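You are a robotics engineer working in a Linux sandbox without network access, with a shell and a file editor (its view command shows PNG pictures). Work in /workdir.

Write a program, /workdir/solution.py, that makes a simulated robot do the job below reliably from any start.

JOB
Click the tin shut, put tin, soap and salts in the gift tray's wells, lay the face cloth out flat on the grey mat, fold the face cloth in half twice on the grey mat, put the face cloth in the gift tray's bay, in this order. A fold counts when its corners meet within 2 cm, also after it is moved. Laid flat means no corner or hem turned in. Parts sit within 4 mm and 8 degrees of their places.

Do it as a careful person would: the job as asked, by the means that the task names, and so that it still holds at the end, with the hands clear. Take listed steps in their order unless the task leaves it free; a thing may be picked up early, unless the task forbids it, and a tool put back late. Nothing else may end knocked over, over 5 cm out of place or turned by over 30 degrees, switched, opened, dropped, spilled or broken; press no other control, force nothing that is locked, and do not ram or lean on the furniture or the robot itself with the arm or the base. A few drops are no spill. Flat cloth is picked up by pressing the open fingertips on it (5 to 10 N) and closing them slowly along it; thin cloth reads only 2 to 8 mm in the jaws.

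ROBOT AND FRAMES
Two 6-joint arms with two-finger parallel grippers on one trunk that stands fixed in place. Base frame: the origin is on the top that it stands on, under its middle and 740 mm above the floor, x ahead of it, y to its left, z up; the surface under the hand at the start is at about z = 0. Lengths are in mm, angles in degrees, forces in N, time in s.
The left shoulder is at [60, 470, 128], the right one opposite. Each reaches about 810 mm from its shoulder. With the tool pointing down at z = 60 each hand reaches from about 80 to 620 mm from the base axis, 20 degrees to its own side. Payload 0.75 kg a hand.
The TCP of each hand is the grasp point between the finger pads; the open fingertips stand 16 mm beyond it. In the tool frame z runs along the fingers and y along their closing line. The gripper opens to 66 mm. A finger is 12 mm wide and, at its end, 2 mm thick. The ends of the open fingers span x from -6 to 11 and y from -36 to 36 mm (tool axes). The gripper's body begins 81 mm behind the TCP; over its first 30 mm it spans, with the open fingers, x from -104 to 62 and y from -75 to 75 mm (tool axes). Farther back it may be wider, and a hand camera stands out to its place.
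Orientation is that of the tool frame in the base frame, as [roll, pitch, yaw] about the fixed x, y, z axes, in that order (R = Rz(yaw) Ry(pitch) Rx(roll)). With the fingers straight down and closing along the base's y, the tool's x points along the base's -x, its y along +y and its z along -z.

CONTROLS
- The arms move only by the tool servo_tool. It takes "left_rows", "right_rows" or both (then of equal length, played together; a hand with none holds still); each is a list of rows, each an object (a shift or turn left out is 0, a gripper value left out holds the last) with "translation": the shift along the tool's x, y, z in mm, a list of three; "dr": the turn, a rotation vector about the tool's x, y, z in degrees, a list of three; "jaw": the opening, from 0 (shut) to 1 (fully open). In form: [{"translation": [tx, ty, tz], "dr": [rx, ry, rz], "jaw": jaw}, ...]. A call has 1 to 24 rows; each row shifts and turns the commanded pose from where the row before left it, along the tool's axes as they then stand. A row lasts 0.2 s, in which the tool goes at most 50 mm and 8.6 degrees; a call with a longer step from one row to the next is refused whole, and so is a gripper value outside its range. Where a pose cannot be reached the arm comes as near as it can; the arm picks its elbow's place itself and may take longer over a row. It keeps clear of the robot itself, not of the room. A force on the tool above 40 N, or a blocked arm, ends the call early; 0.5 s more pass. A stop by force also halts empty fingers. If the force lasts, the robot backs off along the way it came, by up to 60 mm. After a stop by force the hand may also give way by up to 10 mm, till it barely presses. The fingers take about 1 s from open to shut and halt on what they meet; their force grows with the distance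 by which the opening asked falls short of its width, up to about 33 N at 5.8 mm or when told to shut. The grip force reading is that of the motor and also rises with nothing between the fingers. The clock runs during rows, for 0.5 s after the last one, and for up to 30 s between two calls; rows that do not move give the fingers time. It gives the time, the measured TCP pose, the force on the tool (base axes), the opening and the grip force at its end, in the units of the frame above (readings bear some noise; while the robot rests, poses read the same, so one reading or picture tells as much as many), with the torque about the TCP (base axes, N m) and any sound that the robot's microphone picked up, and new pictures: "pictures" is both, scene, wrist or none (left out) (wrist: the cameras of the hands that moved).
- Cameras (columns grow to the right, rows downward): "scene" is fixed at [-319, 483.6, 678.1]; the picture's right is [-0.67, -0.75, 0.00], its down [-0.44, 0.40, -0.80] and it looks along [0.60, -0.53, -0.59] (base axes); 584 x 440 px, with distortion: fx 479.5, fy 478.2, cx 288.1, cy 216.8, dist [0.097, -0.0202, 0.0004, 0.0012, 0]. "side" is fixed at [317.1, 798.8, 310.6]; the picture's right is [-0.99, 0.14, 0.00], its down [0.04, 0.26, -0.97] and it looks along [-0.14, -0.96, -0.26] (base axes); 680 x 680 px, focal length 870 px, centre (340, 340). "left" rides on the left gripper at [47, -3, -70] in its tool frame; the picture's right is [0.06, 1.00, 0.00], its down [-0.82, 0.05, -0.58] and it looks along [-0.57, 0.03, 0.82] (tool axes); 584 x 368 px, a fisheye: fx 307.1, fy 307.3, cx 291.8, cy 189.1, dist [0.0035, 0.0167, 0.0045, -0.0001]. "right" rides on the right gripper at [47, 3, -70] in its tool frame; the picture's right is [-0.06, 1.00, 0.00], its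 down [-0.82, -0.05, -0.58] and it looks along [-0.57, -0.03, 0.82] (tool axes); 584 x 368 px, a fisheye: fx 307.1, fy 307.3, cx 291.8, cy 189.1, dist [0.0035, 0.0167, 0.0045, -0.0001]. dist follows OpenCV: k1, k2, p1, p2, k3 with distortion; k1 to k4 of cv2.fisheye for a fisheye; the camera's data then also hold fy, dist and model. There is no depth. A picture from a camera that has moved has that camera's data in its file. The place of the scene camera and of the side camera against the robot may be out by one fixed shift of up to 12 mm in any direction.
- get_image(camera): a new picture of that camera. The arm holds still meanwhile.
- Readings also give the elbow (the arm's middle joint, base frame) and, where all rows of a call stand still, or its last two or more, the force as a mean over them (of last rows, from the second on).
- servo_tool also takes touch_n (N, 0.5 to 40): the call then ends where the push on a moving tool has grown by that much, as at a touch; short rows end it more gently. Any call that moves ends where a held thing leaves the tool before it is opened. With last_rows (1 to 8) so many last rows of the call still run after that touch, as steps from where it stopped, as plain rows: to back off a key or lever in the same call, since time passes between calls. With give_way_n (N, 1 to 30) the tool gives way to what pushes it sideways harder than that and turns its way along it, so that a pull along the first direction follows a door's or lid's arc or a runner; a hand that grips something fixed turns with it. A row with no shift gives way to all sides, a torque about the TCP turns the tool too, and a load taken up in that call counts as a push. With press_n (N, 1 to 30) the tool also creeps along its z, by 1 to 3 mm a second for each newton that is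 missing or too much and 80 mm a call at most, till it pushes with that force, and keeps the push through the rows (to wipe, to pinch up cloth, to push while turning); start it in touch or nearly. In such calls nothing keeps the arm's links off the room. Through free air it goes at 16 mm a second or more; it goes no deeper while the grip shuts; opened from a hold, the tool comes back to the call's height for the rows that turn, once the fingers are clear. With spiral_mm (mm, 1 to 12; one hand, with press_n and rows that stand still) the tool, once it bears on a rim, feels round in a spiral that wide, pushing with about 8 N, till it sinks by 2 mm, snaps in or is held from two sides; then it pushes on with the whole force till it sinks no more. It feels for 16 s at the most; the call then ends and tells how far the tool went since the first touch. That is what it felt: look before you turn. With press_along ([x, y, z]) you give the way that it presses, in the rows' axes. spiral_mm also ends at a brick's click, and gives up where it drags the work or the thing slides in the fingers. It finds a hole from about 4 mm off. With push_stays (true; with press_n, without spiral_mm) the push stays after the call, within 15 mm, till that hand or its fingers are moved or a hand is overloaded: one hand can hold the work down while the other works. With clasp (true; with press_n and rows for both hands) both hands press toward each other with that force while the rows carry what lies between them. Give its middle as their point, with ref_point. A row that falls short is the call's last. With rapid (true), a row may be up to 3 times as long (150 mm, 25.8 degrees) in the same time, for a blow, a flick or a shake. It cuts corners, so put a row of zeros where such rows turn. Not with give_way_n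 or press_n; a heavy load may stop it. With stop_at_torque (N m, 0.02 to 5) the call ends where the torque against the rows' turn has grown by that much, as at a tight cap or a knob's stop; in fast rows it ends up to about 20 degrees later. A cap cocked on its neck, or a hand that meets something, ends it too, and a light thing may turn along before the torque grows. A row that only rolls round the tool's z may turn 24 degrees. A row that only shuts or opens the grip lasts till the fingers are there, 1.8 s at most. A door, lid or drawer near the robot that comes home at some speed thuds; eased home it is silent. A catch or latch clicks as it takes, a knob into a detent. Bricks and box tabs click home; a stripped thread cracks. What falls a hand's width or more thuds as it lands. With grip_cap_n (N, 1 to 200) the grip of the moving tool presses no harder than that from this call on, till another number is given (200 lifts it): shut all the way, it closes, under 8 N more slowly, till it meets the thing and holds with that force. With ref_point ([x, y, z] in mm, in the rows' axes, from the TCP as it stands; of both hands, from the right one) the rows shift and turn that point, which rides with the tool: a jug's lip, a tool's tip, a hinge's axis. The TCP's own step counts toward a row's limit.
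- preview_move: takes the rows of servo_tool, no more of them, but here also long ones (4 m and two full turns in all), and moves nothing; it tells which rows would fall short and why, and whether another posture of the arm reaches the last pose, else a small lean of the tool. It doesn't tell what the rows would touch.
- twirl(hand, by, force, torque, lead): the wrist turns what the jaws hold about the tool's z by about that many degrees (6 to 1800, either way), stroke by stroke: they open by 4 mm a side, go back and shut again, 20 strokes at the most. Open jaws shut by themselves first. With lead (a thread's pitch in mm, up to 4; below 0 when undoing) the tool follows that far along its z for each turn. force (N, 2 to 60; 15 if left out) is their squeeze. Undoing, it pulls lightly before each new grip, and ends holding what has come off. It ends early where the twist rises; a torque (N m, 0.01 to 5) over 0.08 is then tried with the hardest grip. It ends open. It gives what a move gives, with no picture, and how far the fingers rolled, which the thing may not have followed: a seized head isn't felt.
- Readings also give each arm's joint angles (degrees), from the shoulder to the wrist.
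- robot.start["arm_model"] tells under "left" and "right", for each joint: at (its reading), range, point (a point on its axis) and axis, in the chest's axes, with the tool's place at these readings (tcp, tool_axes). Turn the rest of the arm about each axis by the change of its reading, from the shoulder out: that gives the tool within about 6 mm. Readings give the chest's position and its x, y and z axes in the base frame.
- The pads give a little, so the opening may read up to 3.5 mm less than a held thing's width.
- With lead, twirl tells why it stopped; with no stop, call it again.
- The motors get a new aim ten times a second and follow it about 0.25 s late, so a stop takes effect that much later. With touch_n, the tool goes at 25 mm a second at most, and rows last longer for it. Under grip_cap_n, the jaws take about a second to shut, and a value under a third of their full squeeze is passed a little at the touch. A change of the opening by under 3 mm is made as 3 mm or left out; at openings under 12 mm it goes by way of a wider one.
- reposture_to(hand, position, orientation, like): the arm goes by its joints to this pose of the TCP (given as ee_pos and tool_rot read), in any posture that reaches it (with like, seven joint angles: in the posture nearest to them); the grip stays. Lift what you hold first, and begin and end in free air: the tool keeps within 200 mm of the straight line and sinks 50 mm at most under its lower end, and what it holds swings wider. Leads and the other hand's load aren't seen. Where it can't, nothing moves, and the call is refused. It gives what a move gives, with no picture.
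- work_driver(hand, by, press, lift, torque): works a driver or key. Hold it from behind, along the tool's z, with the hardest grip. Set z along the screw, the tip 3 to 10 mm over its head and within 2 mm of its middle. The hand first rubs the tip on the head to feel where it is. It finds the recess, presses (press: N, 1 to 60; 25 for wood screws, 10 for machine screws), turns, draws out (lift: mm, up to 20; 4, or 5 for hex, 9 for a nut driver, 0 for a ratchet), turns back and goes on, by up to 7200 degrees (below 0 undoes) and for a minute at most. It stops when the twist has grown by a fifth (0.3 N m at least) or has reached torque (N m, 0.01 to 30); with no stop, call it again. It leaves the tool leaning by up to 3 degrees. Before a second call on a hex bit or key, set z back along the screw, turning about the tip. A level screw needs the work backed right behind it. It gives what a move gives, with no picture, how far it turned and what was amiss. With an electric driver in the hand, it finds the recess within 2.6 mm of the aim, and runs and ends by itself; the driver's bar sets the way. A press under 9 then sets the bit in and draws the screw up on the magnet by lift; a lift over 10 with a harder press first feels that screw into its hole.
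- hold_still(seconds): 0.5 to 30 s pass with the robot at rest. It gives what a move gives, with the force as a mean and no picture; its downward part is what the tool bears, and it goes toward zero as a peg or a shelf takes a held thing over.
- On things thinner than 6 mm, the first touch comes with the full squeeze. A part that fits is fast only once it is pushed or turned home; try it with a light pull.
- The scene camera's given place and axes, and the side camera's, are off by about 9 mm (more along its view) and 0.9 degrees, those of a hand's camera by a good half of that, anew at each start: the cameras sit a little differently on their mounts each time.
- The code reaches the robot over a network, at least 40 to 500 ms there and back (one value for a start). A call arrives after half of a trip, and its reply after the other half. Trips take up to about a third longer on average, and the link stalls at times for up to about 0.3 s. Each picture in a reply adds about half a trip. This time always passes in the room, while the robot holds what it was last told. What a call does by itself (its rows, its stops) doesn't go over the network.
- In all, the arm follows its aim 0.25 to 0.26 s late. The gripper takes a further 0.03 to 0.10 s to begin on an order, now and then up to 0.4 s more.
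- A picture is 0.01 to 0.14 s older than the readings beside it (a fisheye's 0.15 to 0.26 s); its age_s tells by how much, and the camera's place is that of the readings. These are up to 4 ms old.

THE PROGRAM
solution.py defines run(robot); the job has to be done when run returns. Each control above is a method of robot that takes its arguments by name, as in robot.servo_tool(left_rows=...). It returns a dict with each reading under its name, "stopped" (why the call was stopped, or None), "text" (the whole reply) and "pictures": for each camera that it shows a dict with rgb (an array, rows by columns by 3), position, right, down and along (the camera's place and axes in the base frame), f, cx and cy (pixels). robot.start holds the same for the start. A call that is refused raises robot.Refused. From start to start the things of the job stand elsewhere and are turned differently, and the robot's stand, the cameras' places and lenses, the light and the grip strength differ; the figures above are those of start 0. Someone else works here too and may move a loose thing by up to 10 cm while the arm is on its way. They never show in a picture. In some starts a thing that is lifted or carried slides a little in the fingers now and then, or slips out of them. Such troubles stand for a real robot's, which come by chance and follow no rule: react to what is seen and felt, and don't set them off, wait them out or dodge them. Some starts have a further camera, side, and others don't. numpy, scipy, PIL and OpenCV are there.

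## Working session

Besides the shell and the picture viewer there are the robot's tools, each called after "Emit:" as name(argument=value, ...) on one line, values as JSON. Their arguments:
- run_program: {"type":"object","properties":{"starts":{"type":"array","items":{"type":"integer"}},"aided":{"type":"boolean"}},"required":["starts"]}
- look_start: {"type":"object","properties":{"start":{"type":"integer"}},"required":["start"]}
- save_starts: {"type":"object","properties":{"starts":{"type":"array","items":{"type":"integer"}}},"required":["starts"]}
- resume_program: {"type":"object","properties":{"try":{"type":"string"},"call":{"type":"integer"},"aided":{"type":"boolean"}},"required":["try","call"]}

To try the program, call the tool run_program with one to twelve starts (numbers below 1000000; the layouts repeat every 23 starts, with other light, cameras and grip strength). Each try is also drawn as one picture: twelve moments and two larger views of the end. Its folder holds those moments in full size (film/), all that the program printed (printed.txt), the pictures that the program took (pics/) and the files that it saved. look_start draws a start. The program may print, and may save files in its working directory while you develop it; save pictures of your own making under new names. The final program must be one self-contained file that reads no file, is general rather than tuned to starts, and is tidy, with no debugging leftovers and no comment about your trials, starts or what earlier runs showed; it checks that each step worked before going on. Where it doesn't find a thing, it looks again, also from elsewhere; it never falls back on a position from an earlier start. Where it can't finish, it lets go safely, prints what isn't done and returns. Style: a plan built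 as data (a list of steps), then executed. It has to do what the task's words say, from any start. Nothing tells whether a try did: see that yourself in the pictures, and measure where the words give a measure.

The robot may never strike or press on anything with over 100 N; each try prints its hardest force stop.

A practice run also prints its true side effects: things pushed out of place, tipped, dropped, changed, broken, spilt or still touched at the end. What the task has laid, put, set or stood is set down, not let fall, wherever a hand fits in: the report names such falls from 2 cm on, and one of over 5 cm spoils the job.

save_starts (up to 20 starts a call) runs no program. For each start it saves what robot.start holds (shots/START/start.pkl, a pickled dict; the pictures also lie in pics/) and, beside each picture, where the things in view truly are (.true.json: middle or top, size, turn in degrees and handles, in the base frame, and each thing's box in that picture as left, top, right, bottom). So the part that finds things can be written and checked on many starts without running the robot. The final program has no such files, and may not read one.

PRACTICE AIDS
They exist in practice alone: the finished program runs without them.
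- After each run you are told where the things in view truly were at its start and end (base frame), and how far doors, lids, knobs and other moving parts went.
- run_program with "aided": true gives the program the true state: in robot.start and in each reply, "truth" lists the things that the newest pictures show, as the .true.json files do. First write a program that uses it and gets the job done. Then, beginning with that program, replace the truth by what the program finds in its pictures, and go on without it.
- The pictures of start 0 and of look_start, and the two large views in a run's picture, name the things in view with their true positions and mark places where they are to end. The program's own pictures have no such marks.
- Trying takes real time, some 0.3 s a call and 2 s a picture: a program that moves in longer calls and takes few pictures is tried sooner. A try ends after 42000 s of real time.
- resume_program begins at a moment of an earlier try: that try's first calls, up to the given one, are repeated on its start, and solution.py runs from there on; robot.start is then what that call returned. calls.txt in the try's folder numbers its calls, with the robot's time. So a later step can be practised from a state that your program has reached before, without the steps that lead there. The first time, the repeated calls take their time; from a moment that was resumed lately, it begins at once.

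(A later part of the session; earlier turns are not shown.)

```bash
cd /workdir && cat src/e_cloth_view.py src/h_hands.py src/i_folder.py
```

```text
# ---------------------------------------------------------------- the cloth in pictures

CLOTH_SIDE, CLOTH_HEIGHT = 280.0, 3.0


def fit_line(points):
    """A point on the best line, its direction (first point to last) and the points' scatter."""
    middle = points.mean(0)
    _, spread, axes = np.linalg.svd(points - middle, full_matrices=False)
    return middle, axes[0] * np.sign(axes[0] @ (points[-1] - points[0])), spread[1] / math.sqrt(len(points))


def meeting(point_a, way_a, point_b, way_b):
    return point_a + way_a * ((point_b - point_a) @ across(way_b)) / (way_a @ across(way_b) + 1e-9)


class Corner:
    """A corner of the cloth's outline; `flaw` is small for a true corner that lies flat."""

    def __init__(self, point, inward, angle, flaw):
        self.point, self.inward, self.angle, self.flaw = point, inward, angle, flaw

    def inside(self, depth):
        return self.point + depth * heading(self.inward)


def outside_polygon(points, polygon):
    """How far each point lies outside a polygon; below 0 inside it."""
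    polygon = np.asarray(polygon, np.float32)
    return np.array([-cv2.pointPolygonTest(polygon, (float(x), float(y)), True) for x, y in points])


class Sheet:
    """The four-sided figure that fits an outline. Its corners: far right, far left, near left, near right."""

    def __init__(self, outline):
        corners = cv2.boxPoints(cv2.minAreaRect(outline.astype(np.float32))).astype(float)
        corners = np.array(sorted(corners, key=lambda corner: (bearing(corner - corners.mean(0)) + 90) % 360))
        for reach in (16, 6, 4):
            lines = [self.edge(outline, a, b, reach) for a, b in zip(corners, np.roll(corners, -1, 0))]
            corners = np.array([meeting(*lines[k - 1], *lines[k]) for k in range(4)])
        self.corners, self.middle = corners, corners.mean(0)
        self.sides = norm(np.roll(corners, -1, 0) - corners)
        self.ahead = unit(corners[0] + corners[1] - corners[2] - corners[3])
        self.size = np.array([self.sides[1::2].mean(), self.sides[::2].mean()])
        self.misfit = max(np.abs(outside_polygon(outline, corners)).max(), outside_polygon(corners, outline).max() - 2)

    @staticmethod
    def edge(outline, start, end, reach):
        way = unit(end - start)
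        share = (outline - start) @ way / norm(end - start)
        near = (np.abs((outline - start) @ across(way)) < reach) & (np.abs(share - 0.5) < 0.44)
        return fit_line(outline[near][np.argsort(share[near])])[:2] if near.sum() > 12 else (start, way)

    def corner(self, index):
        return Corner(self.corners[index], bearing(self.middle - self.corners[index]), 90.0, 0.0)


class ClothView:
    """The cloth's outline on the table, anticlockwise in steps of 2 mm, from one picture."""

    STEP = 2.0

    def __init__(self, camera, z=CLOTH_HEIGHT):
        self.camera = camera
        self.outline, self.open = np.zeros((0, 2)), np.zeros(0, bool)
        labels, count = ndimage.label(cloth_mask(camera.rgb))
        patches = []
        for label in np.flatnonzero(np.bincount(labels.ravel())[1:] > 300) + 1:
            middle = camera.on_plane(np.argwhere(labels == label).mean(0)[::-1], z)
            if -120 < middle[0] < 620 and abs(middle[1]) < 750:
                patches.append(labels == label)
        self.mask = ndimage.binary_fill_holes(max(patches, key=np.sum)) if patches else None
        if patches:
            self.trace(z)

    def trace(self, z):
        fine = cv2.resize(cv2.GaussianBlur(self.mask.astype(np.float32), (0, 0), 0.6), None, fx=3, fy=3)
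        contours, _ = cv2.findContours((fine > 0.5).astype(np.uint8), cv2.RETR_EXTERNAL, cv2.CHAIN_APPROX_NONE)
        pixels = ndimage.gaussian_filter1d((max(contours, key=len)[:, 0] - 1) / 3, 2, axis=0, mode="wrap")
        points = self.camera.on_plane(pixels, z)[:, :2]
        free = sample(clear_mask(self.camera.rgb, 3).astype(np.uint8), pixels, 0) > 0
        if cv2.contourArea(points.astype(np.float32), True) < 0:
            points, free = points[::-1], free[::-1]
        along = np.r_[0, np.cumsum(np.minimum(norm(np.diff(points, axis=0)), 10))]
        marks = np.arange(0, along[-1], self.STEP)
        self.outline = np.stack([np.interp(marks, along, values) for values in points.T], -1)
        self.open = np.interp(marks, along, free) > 0.99

    @property
    def whole(self):
        return len(self.open) > 0 and self.open.mean() > 0.99

    @property
    def area(self):
        return cv2.contourArea(self.outline.astype(np.float32)) if len(self.outline) else 0.0

    @property
    def middle(self):
        moments = cv2.moments(self.outline.astype(np.float32))
        return np.array([moments["m10"], moments["m01"]]) / moments["m00"]

    def front(self, way, depth):
        """The point `depth` inside the outline, straight that way from its middle."""
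        ray = self.middle + np.outer(np.arange(0, 260, 2.0), way)
        return ray[max(np.flatnonzero(outside_polygon(ray, self.outline) < -depth), default=0)]

    def edge_offset(self, start, end, outward, reach):
        """How far outward of the line from start to end the cloth's edge lies; None if it does not show."""
        if not len(self.outline):
            return None
        share = (self.outline - start) @ (end - start) / norm(end - start) ** 2
        normal = across(unit(end - start))
        offsets = (self.outline - start) @ normal * np.sign(normal @ outward)
        facing = -across(unit(np.roll(self.outline, -2, 0) - np.roll(self.outline, 2, 0))) @ outward
        offsets = offsets[self.open & (share > 0) & (share < 1) & (np.abs(offsets) < reach) & (facing > 0.9)]
        return float(np.median(offsets)) if len(offsets) > 6 else None

    def corner_near(self, corner, legs, reach=22.0):
        """The corner expected at that point, from its two edges that run along `legs`, and whether the first showed."""
        for span in (reach, 7.0):
            offsets = [self.edge_offset(corner + unit(leg) * 4, corner + leg, -unit(other), span)
                       for leg, other in (legs, legs[::-1])]
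            corner = corner - sum(unit(other) * (offset or 0.0) for offset, other in zip(offsets, legs[::-1]))
        print("   corner", offsets)  # DEBUG
        return corner, offsets[0] is not None

    def full_square(self):
        """The corners of the square that the cloth would cover if it lay open."""
        best = (-1.0, None)
        for angle in range(90):
            axes = np.array([heading(angle), heading(angle + 90)])
            local = self.outline @ axes.T
            ends = np.array([np.percentile(local, 2, 0) + CLOTH_SIDE / 2, np.percentile(local, 98, 0) - CLOTH_SIDE / 2])
            for x, y in np.ndindex(2, 2):
                centre = np.array([ends[x, 0], ends[y, 1]])
                score = np.exp(-(outside_box(local, centre, (CLOTH_SIDE, CLOTH_SIDE)) / 4) ** 2).sum()
                if score > best[0]:
                    best = (score, box_corners(centre, (CLOTH_SIDE, CLOTH_SIDE)) @ axes)
        return best[1]

    def corners(self, leg=34):
        """The outline's sharp corners, the best first."""
        count, far, near = len(self.outline), round(leg / self.STEP), 3
        if count < 4 * far:
            return []
        before, after = (unit(np.roll(self.outline, shift, 0) - self.outline) for shift in (7, -7))
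        bend = np.where((across(after) * before).sum(1) > 0, (before * after).sum(1), -1)
        found = []
        for index in np.flatnonzero((bend > -0.62) & (bend == ndimage.maximum_filter1d(bend, 13, mode="wrap"))):
            legs = [(index + way * np.arange(near, far + 1)) % count for way in (-1, 1)]
            if not self.open[(index + np.arange(-10, 11)) % count].all():
                continue
            legs = [leg[np.logical_and.accumulate(self.open[leg])] for leg in legs]
            (point_a, way_a, scatter_a), (point_b, way_b, scatter_b) = (fit_line(self.outline[leg]) for leg in legs)
            point = meeting(point_a, way_a, point_b, way_b)
            angle = math.degrees(math.acos(np.clip(way_a @ way_b, -1, 1)))
            flaw = abs(angle - 90) / 10 + scatter_a + scatter_b + norm(self.outline - point).min() / 2
            found.append(Corner(point, bearing(way_a + way_b), angle, flaw))
        return sorted(found, key=lambda corner: corner.flaw)


# ---------------------------------------------------------------- cloth moves

class Hands:
    """The ways of looking at, sliding, pinching and laying cloth."""

    VIEWS = ((470, 150, -20), (520, -150, -20), (520, 90, -20), (540, -90, -20), (540, 0, -20))

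    def __init__(self, world):
        self.world, self.rig = world, world.rig
        self.left, self.right = world.arms

    def glance(self, arm, point, distance, twist, tilt, height):
        """The cloth in two pictures from one pose, the fingers open and shut, each filling in the other."""
        self.world.park(self.left if arm is self.right else self.right)
        camera = self.world.look(arm, point, distance, twist, tilt, 25)
        if camera is None:
            return None
        self.rig.stay([arm], 6, jaw=0, pictures="wrist")
        shut = self.world.camera(arm)
        darker = cv2.GaussianBlur(brightness(camera.rgb) - brightness(shut.rgb), (0, 0), 1.5) > 30
        hidden = ndimage.binary_dilation(ndimage.binary_opening(darker, iterations=2), iterations=4)
        shut.rgb = np.where(hidden[..., None], camera.rgb, shut.rgb)
        return ClothView(shut, height)

    def view(self, arm, point, height=CLOTH_HEIGHT, scale=1.0):
        """The most complete view that can be had of the cloth near a point; None if it does not show."""
        best = None
        for distance, twist, tilt in self.VIEWS:
            view = self.glance(arm, point, distance * scale, twist, tilt, height)
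            if view is None or view.area < 3000:
                if best is None and view is not None:
                    return None
                continue
            print("   view", view.middle, "area %.2f" % (view.area / CLOTH_SIDE ** 2), "open %.2f" % view.open.mean())  # DEBUG
            best = view if best is None or view.open.mean() > best.open.mean() else best
            if view.whole:
                break
            point = view.middle
        return best

    def fits(self, arm, pose):
        return self.world.headroom(pose) > 6 and self.world.can_stand(arm, pose, 20)

    def leaned(self, arm, pose, axis=None, most=45):
        """The pose with the least added lean that suits the arm, along `axis` if given; None if there is none."""
        ways = [heading(arm.outward(pose) + more) for more in (0, 45, -45, 90, -90, 135, -135, 180)]
        for lean in range(0, most + 1, 3):
            for way in (ways if axis is None else [axis, -axis])[:None if lean else 1]:
                candidate = pose + np.r_[0, 0, 0, 0, way * lean]
                if self.fits(arm, candidate):
                    return candidate
        return None

    def reach(self, arm, pose, axis=None):
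        found = self.leaned(arm, pose, axis)
        if found is None:
            print("! unreachable", arm.side, pose)  # DEBUG
            raise Trouble("the face cloth is out of the " + arm.side + " hand's reach")
        return found

    def come_down(self, poses, gap, height):
        """Bring the fingertips from above to `height` over their poses."""
        if len(poses) == 1:
            self.world.park(self.left if self.right in poses else self.right)
        return all(self.world.travel(arm, self.reach(arm, shifted(pose, up=60)), jaw=gap, rest=0)
                   for arm, pose in sorted(poses.items(), key=lambda item: item[0] is self.left)) and all(
            self.rig.move({arm: [shifted(pose, up=up)] for arm, pose in poses.items()}, speed=70, rest=0)
            for up in (height + 8, height))

    def rise(self, arms, jaw=None):
        self.rig.move({arm: [self.leaned(arm, shifted(arm.goal, up=50)) if self.fits(arm, arm.goal)
                             else shifted(arm.goal, up=50)] for arm in arms}, speed=120, rest=0, jaw=jaw)

    def slide(self, strokes, force=4.0, height=9):
        """Press shut fingertips on the cloth and draw it along; `strokes` gives each arm's line of points."""
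        for apart in (8, 16, 24, 32):
            paths = {}
            for arm, points in strokes.items():
                side = 1 if arm is self.right else -1
                poses = [stance(point, 0, 90 * side, (-6, apart * side)) if len(strokes) > 1
                         else stance(point, 0, arm.outward(np.mean(points, 0))) for point in points]
                paths[arm] = np.array([self.reach(arm, pose) for pose in poses])
            if len(paths) == 1 or min(room_between(*poses) for poses in zip(*paths.values())) > 15:
                break
        else:
            raise Trouble("the hands have no room side by side")
        if self.come_down({arm: path[0] for arm, path in paths.items()}, 0, height):
            run = np.r_[0, np.cumsum(np.max([norm(np.diff(path[:, :2], axis=0)) for path in paths.values()], 0) + 1)]
            marks = np.r_[np.linspace(0, run[-1], int(np.clip(run[-1] / 18, 3, 16)) + 1)[1:], run[-1]]
            self.rig.play({arm: [None] * 7 + [shifted(np.array([np.interp(mark, run, values) for values in path.T]),
                                                      up=height) for mark in marks]
                           for arm, path in paths.items()}, press_n=force)
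        self.rise(strokes)

    def pinch(self, grips, height=8.0, force=6.0, gap=64.0):
        """Press the open fingertips on the cloth and close them along it; True if every hand holds some."""
        if self.come_down(grips, gap, height):
            self.rig.stay(grips, 11, jaw=[gap] * 7 + [gap * 2 / 3, gap / 3, 0], press_n=force)
        print("!  gaps", [arm.gap for arm in grips])  # DEBUG
        return self.holds(grips)

    def holds(self, arms):
        return all(2.5 < arm.gap < 40 for arm in arms)

    @staticmethod
    def laying(end, way, run, lean, length=140):
        """The poses by which hanging cloth is drawn out along `way`; the fingers point back at the end."""
        shares = np.array([-0.05, 0.0, 0.2, 0.4, 0.6, 0.8, 1.0])
        heights = np.array([157, 132, 90, 54, 24, 2, 0]) * length / 140 + end[2]
        return [np.r_[end[:2] + way * run * (share - 1), height, end[3], end[4:] - way * lean * np.clip(share / 0.8, 0, 1)]
                for share, height in zip(shares, heights)]

    def carry(self, paths, speed):
        return self.rig.move(paths, speed=speed) and self.holds(paths)

    def let_go(self, arms, gap):
        """Open the jaws and draw the fingers back along their own line."""
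        self.rig.stay(arms, 3, jaw=gap)
        backs = {arm: arm.goal - np.r_[45 * tool_frame(arm.goal)[:3, 2], 0, 0, 0] for arm in arms}
        self.rig.move({arm: [back, shifted(back, up=45)] for arm, back in backs.items()}, speed=90, rest=0)


# ---------------------------------------------------------------- laying out, folding and packing the cloth

class Folder:
    """The steps with the face cloth."""

    FIRST_BIAS, FIRST_RUN, FIRST_LEAN = 0.0, 170, 40
    SECOND_BIAS, SECOND_RUN, SECOND_LEAN = (0.0, 0.0), 220, 35

    def __init__(self, world, packer):
        self.world, self.packer, self.hands = world, packer, Hands(world)
        self.left, self.right = world.arms
        self.tray_home = self.goal = self.view = None

    # ------------------------------------------------------------ room on the mat

    def tray_edge(self):
        """How far to the right the tray reaches."""
        return carry(self.world.tray, raised(box_corners((0, 0), TRAY_SIZE), 0))[:, 1].min()

    def make_room(self):
        """Choose the cloth's place on the mat, and slide the tray off it if need be."""
        mat, slack = self.world.mat[:2, 3], (np.array(MAT_SIZE) - CLOTH_SIDE) / 2 - 10
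        self.goal = np.array([mat[0] + slack[0], np.clip(-195, mat[1] - slack[1], mat[1] + slack[1])])
        lack = self.goal[1] + CLOTH_SIDE / 2 + 15 - self.tray_edge()
        if lack > 0:
            self.tray_home = self.world.tray[:2, 3] if self.tray_home is None else self.tray_home
            self.packer.slide_tray(self.world.tray[:2, 3] + [0, lack + 25])

    def put_tray_back(self):
        if self.tray_home is not None:
            self.packer.slide_tray(self.tray_home)

    # ------------------------------------------------------------ seeing

    def find(self, point=None, height=CLOTH_HEIGHT, scale=1.0):
        """Look at the cloth where it is expected, else all over the table."""
        spots = [(self.right, self.goal + offset) for offset in ([80, -280], [0, 0], [220, -100], [120, -450])]
        spots += [(self.left, self.world.tray[:2, 3]), (self.left, np.array([400.0, 150.0]))]
        for arm, spot in ([] if point is None else [(self.right, point)]) + spots:
            self.view = self.hands.view(arm, spot, height, scale)
            if self.view is not None:
                return self.view
            scale = 1.0
        raise Trouble("the face cloth could not be found")

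    def lies_flat(self):
        sheet = Sheet(self.view.outline)
        print("!  sheet %.2f" % (self.view.area / CLOTH_SIDE ** 2), sheet.sides.round(), "%.1f" % sheet.misfit, self.view.whole, tell(self))  # DEBUG
        return self.view.whole and sheet.misfit < 13 and np.abs(sheet.sides - CLOTH_SIDE).max() < 12

    def goal_corners(self, inset=0.0):
        return np.roll(box_corners(self.goal, np.full(2, CLOTH_SIDE - 2 * inset)), -1, 0)

    def lies_in_place(self):
        sheet = Sheet(self.view.outline)
        return norm(sheet.corners - self.goal_corners()).max() < 35 and outside_box(
            carry(inverse(self.world.mat), raised(sheet.corners, 0)), (0, 0), MAT_SIZE).max() < 4

    # ------------------------------------------------------------ laying out

    def draw_out(self):
        """Draw the heap by its best corner to the far left of the mat."""
        end = self.goal + [200, 115]
        corners = [corner for corner in self.view.corners() if corner.flaw < 6]
        print("   corners", [(c.point.round(), round(c.inward), round(float(c.flaw), 1)) for c in corners])  # DEBUG
        if corners:
            start = min(corners, key=lambda corner: corner.flaw + norm(corner.point - end) / 40).inside(22)
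        else:
            start = self.view.front(unit(end - self.view.middle), 18)
        self.hands.slide({self.right: (start, end)})
        self.find(end + unit(start - end) * 150)

    def near_hem(self):
        """Two neighbouring corners, left and right, by which both hands can draw the cloth to its place."""
        corners = [corner for corner in self.view.corners() if corner.flaw < 6]
        print("   corners", [(c.point.round(), round(c.inward), round(float(c.flaw), 1)) for c in corners])  # DEBUG
        pairs = [(a, b) for a in corners for b in corners
                 if 200 < norm(a.point - b.point) < 295 and abs(wrap(bearing(a.point - b.point) - 90)) < 60
                 and (self.view.middle - a.point) @ across(b.point - a.point) > 0
                 and self.hands.leaned(self.left, stance(a.inside(24), 0, -90), most=30) is not None]
        return min(pairs, key=lambda pair: pair[0].flaw + pair[1].flaw, default=None)

    def spread(self, hem):
        """Draw the hem taut and square to the mat, then toward the robot."""
        starts, ends = [corner.inside(24) for corner in hem], self.goal_corners(17)[2:] + [[0, 10], [0, -5]]
        x = max(min(start[0] for start in starts) - 10, ends[0][0])
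        self.hands.slide({arm: (start, np.array([x, end[1]]), end)
                          for arm, start, end in zip((self.left, self.right), starts, ends)})
        self.find(self.goal)

    def free_run(self, start, way, most):
        """How far a fingertip can draw the cloth that way before it nears the tray, the robot or the wall."""
        for length in range(0, int(most), 10):
            point = start + way * (length + 10)
            if (point[0] > 530 and way[0] > 0 or point[0] < 110 and way[0] < 0
                    or point[1] > self.goal[1] + 115 and way[1] > 0 or point[1] < -580 and way[1] < 0
                    or not 175 < norm(point - self.right.base) < 660):
                return length
        return most

    def draw(self, way, length):
        start = self.view.front(way, 18)
        shift = way * self.free_run(start, way, length)
        print("!  draw", start.round(), shift.round())  # DEBUG
        self.hands.slide({self.right: (start, start + shift)})
        self.find(self.view.middle + shift)

    def unroll(self):
        """Draw the cloth away from what is turned under, which rolls out behind it."""
        square = self.view.full_square()
        rim = np.vstack([line_edge(a, b, 10)[:, :2] for a, b in zip(square, np.roll(square, -1, 0))] + [square])
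        lack = np.maximum(outside_polygon(rim, self.view.outline), 0.1)
        way = -unit(lack ** 2 @ (rim - square.mean(0)))
        length = 2 * lack.max() + 90
        short = length - self.free_run(self.view.front(way, 18), way, length)
        if short > 30:
            self.draw(-way, short)
        self.draw(way, length)

    def lay_flat(self):
        self.find()
        self.draw_out()
        self.smooth()

    def smooth(self):
        spread = False
        for _ in range(8):
            flat, hem = self.lies_flat(), self.near_hem()
            if flat and self.lies_in_place():
                return
            if flat:
                sheet = Sheet(self.view.outline)
                shift = self.goal - sheet.middle
                if hem and (norm(shift) < 50 or unit(shift)[0] < -0.6):
                    self.spread((sheet.corner(2), sheet.corner(3)))
                else:
                    shift += [110, -15]
                    self.draw(unit(shift), norm(shift))
            elif hem and not spread:
                self.spread(hem)
                spread = True
            else:
                self.unroll()
        raise Trouble("the face cloth would not lie flat")

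    # ------------------------------------------------------------ folding

    def fold_once(self):
        """Lift the cloth's middle line by its ends and lay it over, so that the halves lie on each other."""
        hands, sheet = self.hands, Sheet(self.view.outline)
        way, side = sheet.ahead, across(sheet.ahead)
        grips, paths = {}, {}
        for arm, ends, inward in ((self.left, [1, 2], -side), (self.right, [0, 3], side)):
            point = sheet.corners[ends].mean(0) + way * self.FIRST_BIAS + inward * 16
            pose = stance(point, 0, bearing(inward), inward * 8)
            grips[arm] = hands.reach(arm, pose, inward)
            path = hands.laying(shifted(pose, way * 55, 18), way, self.FIRST_RUN, self.FIRST_LEAN)
            paths[arm] = [hands.reach(arm, step, inward) for step in [shifted(pose, up=35), shifted(pose, -way * 25, 110)] + path]
        done = hands.pinch(grips) and hands.carry(paths, 100)
        hands.let_go(grips, 22)
        self.find(sheet.middle, 8.0, 0.85)
        strip = Sheet(self.view.outline)
        print("!  strip", strip.sides.round(), "%.1f" % strip.misfit, tell(self))  # DEBUG
        if not done or strip.misfit > 12 or strip.size[0] > 160 or not 265 < strip.size[1] < 297:
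            raise Trouble("the first fold's corners do not meet")
```

```bash
cd /workdir && cat dev/u.py dev/v.py dev/e14.py dev/rs.py dev/tell.py dev/cals.py | cut -c1-260; cat dev/build.sh dev/logwrap.py
```

```text
def trueC(F):
    t=corners_now(F.world.rig); return np.array(t['own_corners'],float)
def both_views(F):
    for c in('side','scene'): F.world.rig.robot.get_image(camera=c)
def safe(H,arm,p,axis=None):
    q=H.leaned(arm,p,axis,30)
    if q is None: q=H.leaned(arm,p,None,40); print('! bent',arm.side,p.round(),None if q is None else (q-p)[4:].round())
    return p if q is None else q
def uv(F,way,o=None):
    C=trueC(F); Q=(C[:,:2]-(C[:,:2].mean(0) if o is None else o))@np.array([way,-across(way)]).T
    return ' '.join('%d,%d,%d'%(round(a),round(b),round(z)) for (a,b),z in zip(Q,C[:,2]))
def under2(F,inset=16,v=0,force=6,gap=64,low=72,far=265,zend=20,iron=(0,3),dv=0,du=0,pics=False):
    H=F.hands; rig=H.rig; R=H.right; strip=Sheet(F.view.outline); c=strip.corners
    way=unit(c[1]+c[2]-c[0]-c[3]); ahead=-across(way); point=(c[1]+c[2])/2-way*inset+ahead*v
    C=trueC(F); order=np.argsort(C[:,:2]@way); off=(c[2:].mean(0)-C[:,:2].mean(0)); off=way*(off@way)+ahead*(off@ahead+3)
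    print('! strip',strip.sides.round(),'off',off.round(),uv(F,way,point))
    G=H.reach(R,stance(point,0,R.facing(point,bearing(way))),way)
    H.pinch({R:G},height=15,force=force,gap=gap); rel=R.pose()[:2]-point
    print('! took',rel.round(),uv(F,way,point))
    at=lambda u,z,w=0:safe(H,R,shifted(G,way*u+ahead*w,z),way)
    if not H.carry({R:[at(-3,40),at(-25,150),at(0,295)]},120): print('! lost')
    print('! hang',uv(F,way,point))
    if not H.carry({R:[at(u,z) for u,z in((-15,262),(-80,197),(-160,127),(-225,low),(-far,low),(-far+30,low))]},110): print('! lost')
    print('! half',uv(F,way,point))
    C=trueC(F); T=C[order[:2],:2].mean(0)+off+((point-(c[1]+c[2])/2)+(c[1]-c[2])/2)-point; u,w=T@way+du,T@ahead+dv
    print('! target %.0f %.0f'%(u,w))
    rig.go(R,at(u-60,low-5,w),at(u-18,zend+25,w),speed=90,rest=1)
    for x,z in((-4,zend+8),(0,zend)): rig.go(R,at(u+x,z,w),speed=60,rest=1,pictures='wrist' if x==0 and pics else None)
    print('! down',R.gap,tell(F,way))
    for k,f in enumerate(iron):
        if k: H.rise([R]); rig.stay([R],3,jaw=0); rig.lower(R,at(u,0,w),(40,30))
        if f: rig.stay([R],12,jaw=[0]*6+[16,32,48,gap],press_n=f)
        else: rig.stay([R],4,jaw=gap)
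        print('! open',f,tell(F,way))
    H.rise([R]); print('! two',tell(F,way)); both_views(F)
    return point+way*(u+inset-70),way
def grab(H,grips,height=8.0,force=5.0,gap=60.0,pictures=None):
    if H.come_down(grips,gap,height): H.rig.stay(grips,11,jaw=[gap]*7+[gap*2/3,gap/3,0],pictures=pictures,press_n=force)
    print('!  gaps',[a.gap for a in grips]); return H.holds(grips)
def rot(v,a): return turn([0,0,a])[:2,:2]@v
def corner2(F,depth=26,force=2.5,gap=66,drag=27,spin=-18,low=72,far=270,zend=16,come=45):
    H=F.hands; rig=H.rig; R=H.right; strip=Sheet(F.view.outline); c=strip.corners
    way=unit(c[1]+c[2]-c[0]-c[3]); ahead=-across(way); d=unit(ahead-way); point=c[2]+d*depth
    C=trueC(F); order=np.argsort(C[:,:2]@way); off=(c[2:].mean(0)-C[:,:2].mean(0)); off=way*(off@way)+ahead*(off@ahead+3)
    print('! strip',strip.sides.round(),'off',off.round(),uv(F,way,c[2]))
    G=H.reach(R,stance(point,0,R.facing(point,bearing(d),180)),d)
    grab(H,{R:G},5,force,gap); print('! took',uv(F,way,c[2])); G[:2]=R.pose()[:2]
    C=trueC(F); rel=G[:2]-C[order[2:],:2].mean(0)-off
    D=rot(-way,drag); O=c[2]+ahead*0
    at=lambda p,z,s=spin:safe(H,R,stance(p,z,G[3]+s))
    if not H.carry({R:[at(G[:2]+d*3,40,0),at(G[:2]+d*25,150,0),at(O,325)]},120): print('! lost')
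    print('! hang',uv(F,way,c[2]))
    if not H.carry({R:[at(O+D*u,z) for u,z in((15,290),(85,220),(165,140),(235,low),(far,low))]},110): print('! lost')
    print('! half',uv(F,way,c[2]))
    C=trueC(F); T=C[order[:2],:2].mean(0)+off+rel; e=rot(-way,come)
    rig.go(R,at(T+e*150,low+15,0),at(T+e*70,low-10,0),at(T+e*20,zend+22,0),speed=90,rest=1); print('! near',uv(F,way,c[2]))
    for x,z in((4,zend+8),(0,zend)): rig.go(R,at(T+e*x,z,0),speed=60,rest=1)
    print('! down',R.gap,tell(F,way))
    rig.stay([R],4,jaw=gap); print('! open',tell(F,way))
    H.rise([R]); print('! two',tell(F,way)); both_views(F)
    return T+d*75,way
def variant():
    import fcntl
    with open('/workdir/tmp/count.txt','a+') as f:
        fcntl.flock(f,fcntl.LOCK_EX); f.seek(0); n=len(f.read()); f.write('x')
    return n
def over2(F,depth=57,gap=64,force=6,v=0,lean=55,zend=24,rise=85,left=False,short=4,opening=40,lean0=0):
    H=F.hands; rig=H.rig; R=H.right; strip=Sheet(F.view.outline); c=strip.corners
    way=unit(c[1]+c[2]-c[0]-c[3]); ahead=-across(way); first,last=(c[0]+c[3])/2,(c[1]+c[2])/2
    if left: way,first,last=-way,last,first
    point=first+way*(depth-gap/2)+ahead*v
    C=trueC(F); order=np.argsort(C[:,:2]@way); off=(c[2:].mean(0)-C[:,:2].mean(0)); off=way*(off@way)
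    print('! strip',strip.sides.round(),'off',off.round(),uv(F,way,point))
    G=H.reach(R,stance(point,0,R.facing(point,bearing(ahead)),way*(lean0+7*(depth<gap))),ahead)
    H.world.park(H.left); H.world.travel(R,H.reach(R,shifted(G,up=60)),jaw=gap,rest=0); rig.go(R,shifted(G,up=45),speed=70,rest=2,pictures='wrist'); print('! hover'); rig.lower(R,G,(20,12),rest=0); rig.stay([R],11,jaw=[gap]*7+[gap*2/3,gap/3,0],press_n=force); 
    C=trueC(F); end=point+way*((C[order[2:],:2].mean(0)+off-point)@way-depth-short)
    while not all(H.fits(R,stance(end+way*a,zend+b,G[3],-way*lean)) for a,b in((0,0),(25,35))): lean-=2
    G[2]=R.goal[2]; E=stance(end,zend,G[3],-way*lean)
    def arc(t):
        p=G+(E-G)*(1-math.cos(t))/2; p[2]+=rise*math.sin(t); p[4:]=G[4:]+(E[4:]-G[4:])*np.clip((t-.8)/1.9,0,1); return safe(H,R,p,ahead) if t<3.1 else p
    path=[arc(t) for t in np.linspace(0,math.pi,11)[1:]]
    rig.move({R:path[:5]},speed=90,rest=2,pictures='wrist')
    print('! apex',uv(F,way,point))
    rig.move({R:path[5:]},speed=80,rest=2,pictures='wrist'); print('! down',lean,R.gap,uv(F,way,end))
    rig.stay([R],3,jaw=opening); print('! open',tell(F,way))
    back=R.goal-np.r_[45*tool_frame(R.goal)[:3,2],0,0,0]; rig.go(R,back,safe(H,R,shifted(back,up=50),way),speed=70,rest=1)
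    print('! two',tell(F,way)); both_views(F)
    return end,way
def over1(F,depth=50,gap=60,force=6,inset=45,lean=42,zend=16,rise=85,more=6,skew=9,opening=44):
    H=F.hands; rig=H.rig; L,R=H.left,H.right; sheet=Sheet(F.view.outline); c=sheet.corners; way=sheet.ahead; side=across(way)
    C=trueC(F); order=[int(np.argmin(norm(C[:,:2]-k))) for k in c]; off=(c-C[order,:2]).mean(0); print('! sheet',sheet.sides.round(),(c-C[order,:2]).round().tolist())
    G={};first={}
    for arm,k,o,inw in((L,2,3,-side),(R,3,2,side)):
        first[arm]=c[k]+unit(c[o]-c[k])*inset
        G[arm]=H.reach(arm,stance(first[arm]+way*(depth-gap/2),0,bearing(inw),way*5),inw)
    for arm in(R,L): F.world.travel(arm,H.reach(arm,shifted(G[arm],up=60)),jaw=gap,rest=0)
    rig.move({a:[shifted(G[a],up=40)] for a in G},speed=70,rest=2,pictures='wrist'); print('! hover')
    for up in(16,7): rig.move({a:[shifted(G[a],up=up)] for a in G},speed=70,rest=0)
    rig.stay(G,11,jaw=[gap]*7+[gap*2/3,gap/3,0],press_n=force,pictures='wrist')
    print('! took',L.gap,R.gap,[(a.pose()-G[a])[:3].round() for a in G],uv(F,way,sheet.middle))
    C=trueC(F); far=C[order,:2]+off; E={}
    for arm,k,o,sg in((L,1,0,1),(R,0,1,-1)):
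        p=far[k]+unit(far[o]-far[k])*inset+side*skew+way*(more-depth-sg*skew*(138-inset)/138)
        E[arm]=H.reach(arm,np.r_[p,zend,G[arm][3],-way*lean],side); G[arm][2]=arm.goal[2]
    print('! ends',[E[a].round() for a in E])
    def arc(a,t):
        p=G[a]+(E[a]-G[a])*(1-math.cos(t))/2; p[2]+=rise*math.sin(t); p[4:]=G[a][4:]+(E[a][4:]-G[a][4:])*np.clip((t-.8)/1.9,0,1); return safe(H,a,p,side) if t<3.1 else p
    ts=np.linspace(0,math.pi,11)[1:]
    rig.move({a:[arc(a,t) for t in ts[:5]] for a in G},speed=90,rest=2,pictures='wrist'); print('! apex',uv(F,way,sheet.middle))
    rig.move({a:[arc(a,t) for t in ts[5:]] for a in G},speed=80,rest=2,pictures='wrist'); print('! down',L.gap,R.gap,uv(F,way,sheet.middle))
    rig.stay(G,3,jaw=opening); print('! open',tell(F))
    backs={a:a.goal-np.r_[45*tool_frame(a.goal)[:3,2],0,0,0] for a in G}
    rig.move({a:[b,safe(H,a,shifted(b,up=50),side)] for a,b in backs.items()},speed=70,rest=1); print('! one',uv(F,way,sheet.middle)); both_views(F)
    return sheet.middle+way*50

class Hem:
    """One hand's part in a fold: it takes the hem `inset` from `corner` and lays that corner `bias` off `goal`."""

    def __init__(self, arm, corner, goal, neighbours, inset, bias):
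        self.arm, self.corner, self.goal, self.inset, self.bias = arm, corner, goal, inset, bias
        self.along, self.goal_along = (unit(other - own) for other, own in zip(neighbours, (corner, goal)))
        self.way = unit(goal - corner)
        self.tilt = self.lean = 0.0

    def grip(self):
        point = self.corner + self.along * self.inset + self.way * (Hem.DEPTH - Hem.GAP / 2)
        yaw = self.arm.facing(point, bearing(self.along), Hem.period)
        return swung(stance(point, 0, yaw, self.along * self.tilt), self.way * 5)

    def end(self, grip, height):
        """Where the fingertips are to let go if they took the hem at `grip`."""
        inset, depth = np.linalg.solve(np.array([self.along, self.way]).T, grip[:2] - self.corner)
        point = self.goal + self.bias + self.goal_along * inset - self.way * (depth + Hem.GAP / 2)
        yaw = grip[3] + wrap(bearing(self.goal_along) - bearing(self.along))
        return stance(point, height, yaw, self.goal_along * self.tilt)

    def arc(self, grip, height, shares):
        start, end = stance(grip, grip[2], grip[3], self.along * self.tilt), self.end(grip, height)
        return [swung(shifted(start + (end - start) * (1 - math.cos(angle)) / 2, up=Hem.RISE * math.sin(angle)),
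                      -self.way * self.lean * np.clip((angle - 1.6) / 1.2, 0, 1))
                for angle in np.multiply(shares, math.pi)]
Hem.DEPTH,Hem.GAP,Hem.RISE,Hem.LEAN,Hem.period,Hem.OPEN,Hem.SWEEP=46,60.,85,12,360,44,((22,8),(45,40))

def turn_over(F,hems,thick,more,force=6):
    H=F.hands; rig=H.rig; W=F.world; arms=[h.arm for h in hems]; zend=2*thick+3; way=hems[0].way; O=np.mean([h.goal for h in hems],0)
    for h in hems:
        h.goal=h.goal-h.way*20; h.bias=h.bias+h.way*more
        tilts=range(8,37,4) if len(hems)>1 else range(-32,33,4)
        for h.tilt,h.lean in sorted(((t,l) for t in tilts for l in range(0,Hem.LEAN+1,4)),key=lambda c:abs(c[0])-.8*c[1]):
            g=h.grip()
            if all(H.fits(h.arm,p) for p in [shifted(h.arc(g,zend,[1])[0],h.way*22,8),g,shifted(g,up=60)]+h.arc(g,zend,(.3,.5,.7))): break
        else: raise Trouble('reach')
    print('! plan',[(h.tilt,h.lean) for h in hems],room_between(*[h.grip() for h in hems]).round() if len(hems)>1 else '')
    if len(hems)==1: W.park(H.left)
    for h in hems[::-1]: W.travel(h.arm,shifted(h.grip(),up=60),jaw=Hem.GAP,rest=0)
    rig.move({h.arm:[shifted(h.grip(),up=45)] for h in hems},speed=70,rest=2,pictures='wrist')
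    for h in hems:
        c,seen=ClothView(W.camera(h.arm),thick/2).corner_near(h.corner,(h.along*max(h.inset+25,60),h.way*50)); print('! hover',seen,(c-h.corner).round(1)); h.corner=c
    for up in(thick+12,thick+3): rig.move({h.arm:[shifted(h.grip(),up=up)] for h in hems},speed=70,rest=0)
    rig.stay(arms,11,jaw=[Hem.GAP]*7+[Hem.GAP*2/3,Hem.GAP/3,0],press_n=force)
    G={h:np.r_[h.arm.pose()[:3],h.grip()[3:]] for h in hems}
    print('! took',[a.gap for a in arms],[(G[h]-h.grip())[:3].round() for h in hems],uv(F,way,O))
    if not H.holds(arms): H.rise(arms,jaw=60); raise Trouble('no grip')
    rig.move({h.arm:h.arc(G[h],zend,np.arange(1,6)/10) for h in hems},speed=90,rest=2,pictures='wrist')
    for h in hems:
        c,seen=ClothView(W.camera(h.arm),thick/2).corner_near(h.goal,(h.goal_along*max(h.inset,50),-h.way*50)); print('! goal',seen,(c-h.goal).round(1)); h.goal=c
    print('! apex',uv(F,way,O))
    rig.move({h.arm:h.arc(G[h],zend,np.arange(6,11)/10) for h in hems},speed=80,rest=2,pictures='wrist')
    print('! down',[a.gap for a in arms],[(a.pose()-a.goal)[:3].round() for a in arms],uv(F,way,O))
    rig.stay(arms,3,jaw=Hem.OPEN); print('! open',uv(F,way,O))
    rig.move({h.arm:[safe(H,h.arm,shifted(h.arm.goal,h.way*a,b)) for a,b in Hem.SWEEP+((45,90),)] for h in hems},speed=70,rest=1)
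    print('! done',uv(F,way,O),tell(F,way))
def fold1(F,skew=9,m=3,inset=25,more=8):
    H=F.hands; sheet=Sheet(F.view.outline); c=sheet.corners; way=-sheet.ahead; side=across(sheet.ahead)
    turn_over(F,[Hem(H.left,c[1],c[2],c[[0,3]],inset,side*skew+way*(m-skew)),Hem(H.right,c[0],c[3],c[[1,2]],inset,side*skew+way*(m+skew))],6,more)
    return sheet.middle+way*50
def fold2(F,inset=54,more=8,dv=0):
    H=F.hands; strip=Sheet(F.view.outline); c=strip.corners; print('! strip',strip.sides.round(),'%.1f'%strip.misfit)
    turn_over(F,[Hem(H.right,c[3],c[2],c[[0,1]],inset,strip.ahead*dv)],12,more)
    return strip.middle+across(strip.ahead)*50

def run(robot):
    rig,W,L,R,P,F,H=resumed(robot,13); print('! V')
    F.find(F.goal)
    point=fold1(F); F.find(point,8.,0.85); fold2(F,more=3)

START0={13: {'stopped': None, 'time_s': 0.0, 'left_ee_pos': [288.2, 3.6, 212.5], 'left_tool_rot': [179.0, -0.5, 179.8], 'left_ft_force': [-0.6, 1.9, -0.9], 'left_ft_torque': [-0.01, -0.04, 0.02], 'left_finger_gap': 65.9, 'left_grasp_force': 0.1, 'left_joint an

def resumed(robot,s):
    now=robot.start; robot.start=START0[s]; _,rig,W,L,R=quick(robot); rig.reply=now
    for a in W.arms: a.update(now); a.goal=a.pose(); a.aimed=a.joints
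    P=Packer(W); F=Folder(W,P); mat,slack=W.mat[:2,3],(np.array(MAT_SIZE)-CLOTH_SIDE)/2-10
    F.goal=np.array([mat[0]+slack[0],np.clip(-195,mat[1]-slack[1],mat[1]+slack[1])])
    return rig,W,L,R,P,F,F.hands

def corners_now(rig,cam='side'):
    r=rig.robot
    o=r.get_image(camera=cam if cam in r.start['pictures'] else 'scene'); t=truth(o,'face cloth')
    if t is None: t=truth(r.get_image(camera='scene'),'face cloth')
    return t
def tell(F,way=None):
    t=corners_now(F.world.rig)
    if t is None: return 'unseen'
    C=np.array(t['own_corners']); print('   cloth',C.astype(int).tolist(),t['lies_open'],t['top_z'])
    D=norm(C[:,None,:2]-C[None,:,:2]); o=t['lies_open']
    if D.max()<120:
        a=np.array([0,1.]) if way is None else way; Q=(C[:,:2]-C[:,:2].mean(0))@np.array([a,-across(a)]).T
        return '<4:%.0f al%s ac%s z%s top%.0f>'%(D.max(),Q[:,0].round().astype(int),Q[:,1].round().astype(int),C[:,2].astype(int),t['top_z'])
    if max(D[1,2],D[0,3])<60: return '<2: %s %s>'%((C[2]-C[1]).astype(int),(C[3]-C[0]).astype(int))
    return '<%.2f %s>'%(o,norm(C-np.roll(C,-1,0)).round().astype(int))

KEYS={0: (-319.0, 483.6, 678.1), 1: (-288.0, -849.2, 1051.0), 2: (-234.0, -729.6, 652.3), 3: (-241.9, -686.0, 851.5), 4: (-314.9, -649.2, 853.2), 5: (-382.0, 434.5, 632.9), 6: (-305.4, 316.1, 856.5), 7: (-295.0, -1318.8, 1330.3), 8: (150.8, 647.8, 885.3), 9: (
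CALS={1: ((-288.0, -849.2, 1051.0), {'L': ([1.1062300914941703, 0.5009167367152502, -0.3376150648286717, -2.2371906468555203, 1.3458117989813325, 0.7244745560945313], [[0.06756664509925517, -0.8118936140509266, -0.5798823224873781, 47.702248671494615], [0.9976
def quick(robot):
    rig=Rig(robot); W=World(rig); key=np.array(robot.start['pictures']['scene']['position'])
    s=min(KEYS,key=lambda s:norm(key-KEYS[s]))
    if s not in CALS: W.survey()
    else:
        cal=CALS[s][1]
        for arm in W.arms:
            o,m=cal[arm.side[0].upper()]; arm.offsets=np.array(o); arm.mount=np.array(m); arm.goal=arm.pose()
        W.places={TRAY:np.array(cal['tray']),MAT:np.array(cal['mat'])}
    L,R=W.arms
    print('CAL',dict(L=(L.offsets.tolist(),L.mount.tolist()),R=(R.offsets.tolist(),R.mount.tolist()),tray=W.tray.tolist(),mat=W.mat.tolist()))
    return s,rig,W,L,R
def cl(rig,cam='side',tag=''):
    cams=[c for c in cam.split(',') if c in rig.robot.start['pictures']] or ['scene']
    for c in cams: o=rig.robot.get_image(camera=c)
    t=truth(o,'face cloth')
    if t:
        print('   cloth',tag,np.array(t['own_corners']).astype(int).tolist(),t['lies_open'],t['top_z']); return np.array(t['own_corners'])
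#!/bin/bash
# usage: build.sh [experiment file]   (with logging wrapper)
cd /workdir
if [ -n "$1" ]; then cat src/[a-y]_*.py dev/cals.py "$@" dev/logwrap.py > solution.py; else cat src/[a-z]_*.py dev/logwrap.py > solution.py; fi
python3 -c "import ast;ast.parse(open('solution.py').read())"


import pickle as _pickle, time as _time
np.set_printoptions(suppress=True, linewidth=200, precision=1)
class _Log:
    def __init__(s, robot):
        s._r = robot; s.start = robot.start; s.Refused = robot.Refused; s.n = 0
        s.f = open('log.pkl', 'wb'); s.t0 = _time.time(); s.note(dict(name='start', kw={}, out=robot.start))
    def note(s, rec):
        _pickle.dump(rec, s.f); s.f.flush()
    def __getattr__(s, name):
        def call(**kw):
            out = getattr(s._r, name)(**kw); s.n += 1; s._last = out
            s.note(dict(name=name, kw=kw, out=out, wall=_time.time() - s.t0))
            if name != 'preview_move' and 'time_s' in out:
                line = '#%d t%.1f w%.0f' % (s.n, out['time_s'], _time.time() - s.t0)
                for h in ('left', 'right'):
                    if h + '_rows' in kw:
                        line += ' %s %s F%s g%.1f/%.0f' % (h[0].upper(), np.array(out[h + '_ee_pos']), np.array(out[h + '_ft_force']).round(0), out[h + '_finger_gap'], out[h + '_grasp_force'])
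                extra = [l for l in out['text'].split('\n') if l and not l.startswith(('time_s', 'left_', 'right_', 'chest', 'left joints', 'right joints'))]
                print(line, list(out.get('pictures') or {}) or '', ' | '.join(extra)[:260], flush=True)
            else:
                print('#%d' % s.n, name, kw.get('camera', ''), flush=True)
            return out
        return call
def truth(reply, name):
    return next((t for t in reply.get('truth', []) if t['name'] == name), None)
_run = run
def run(robot):
    import sys, traceback
    real = sys.stdout; sys.stdout = open('trace.txt', 'w', buffering=1); log = _Log(robot)
    try:
        return _run(log)
    except BaseException:
        traceback.print_exc(file=sys.stdout); raise
    finally:
        sys.stdout.close(); sys.stdout = real
        print('wall %.0f s' % (_time.time() - log.t0), '|', ' / '.join(l.strip() for l in open('trace.txt') if l.startswith('!'))[:int(globals().get("ECHO",1500))])
```

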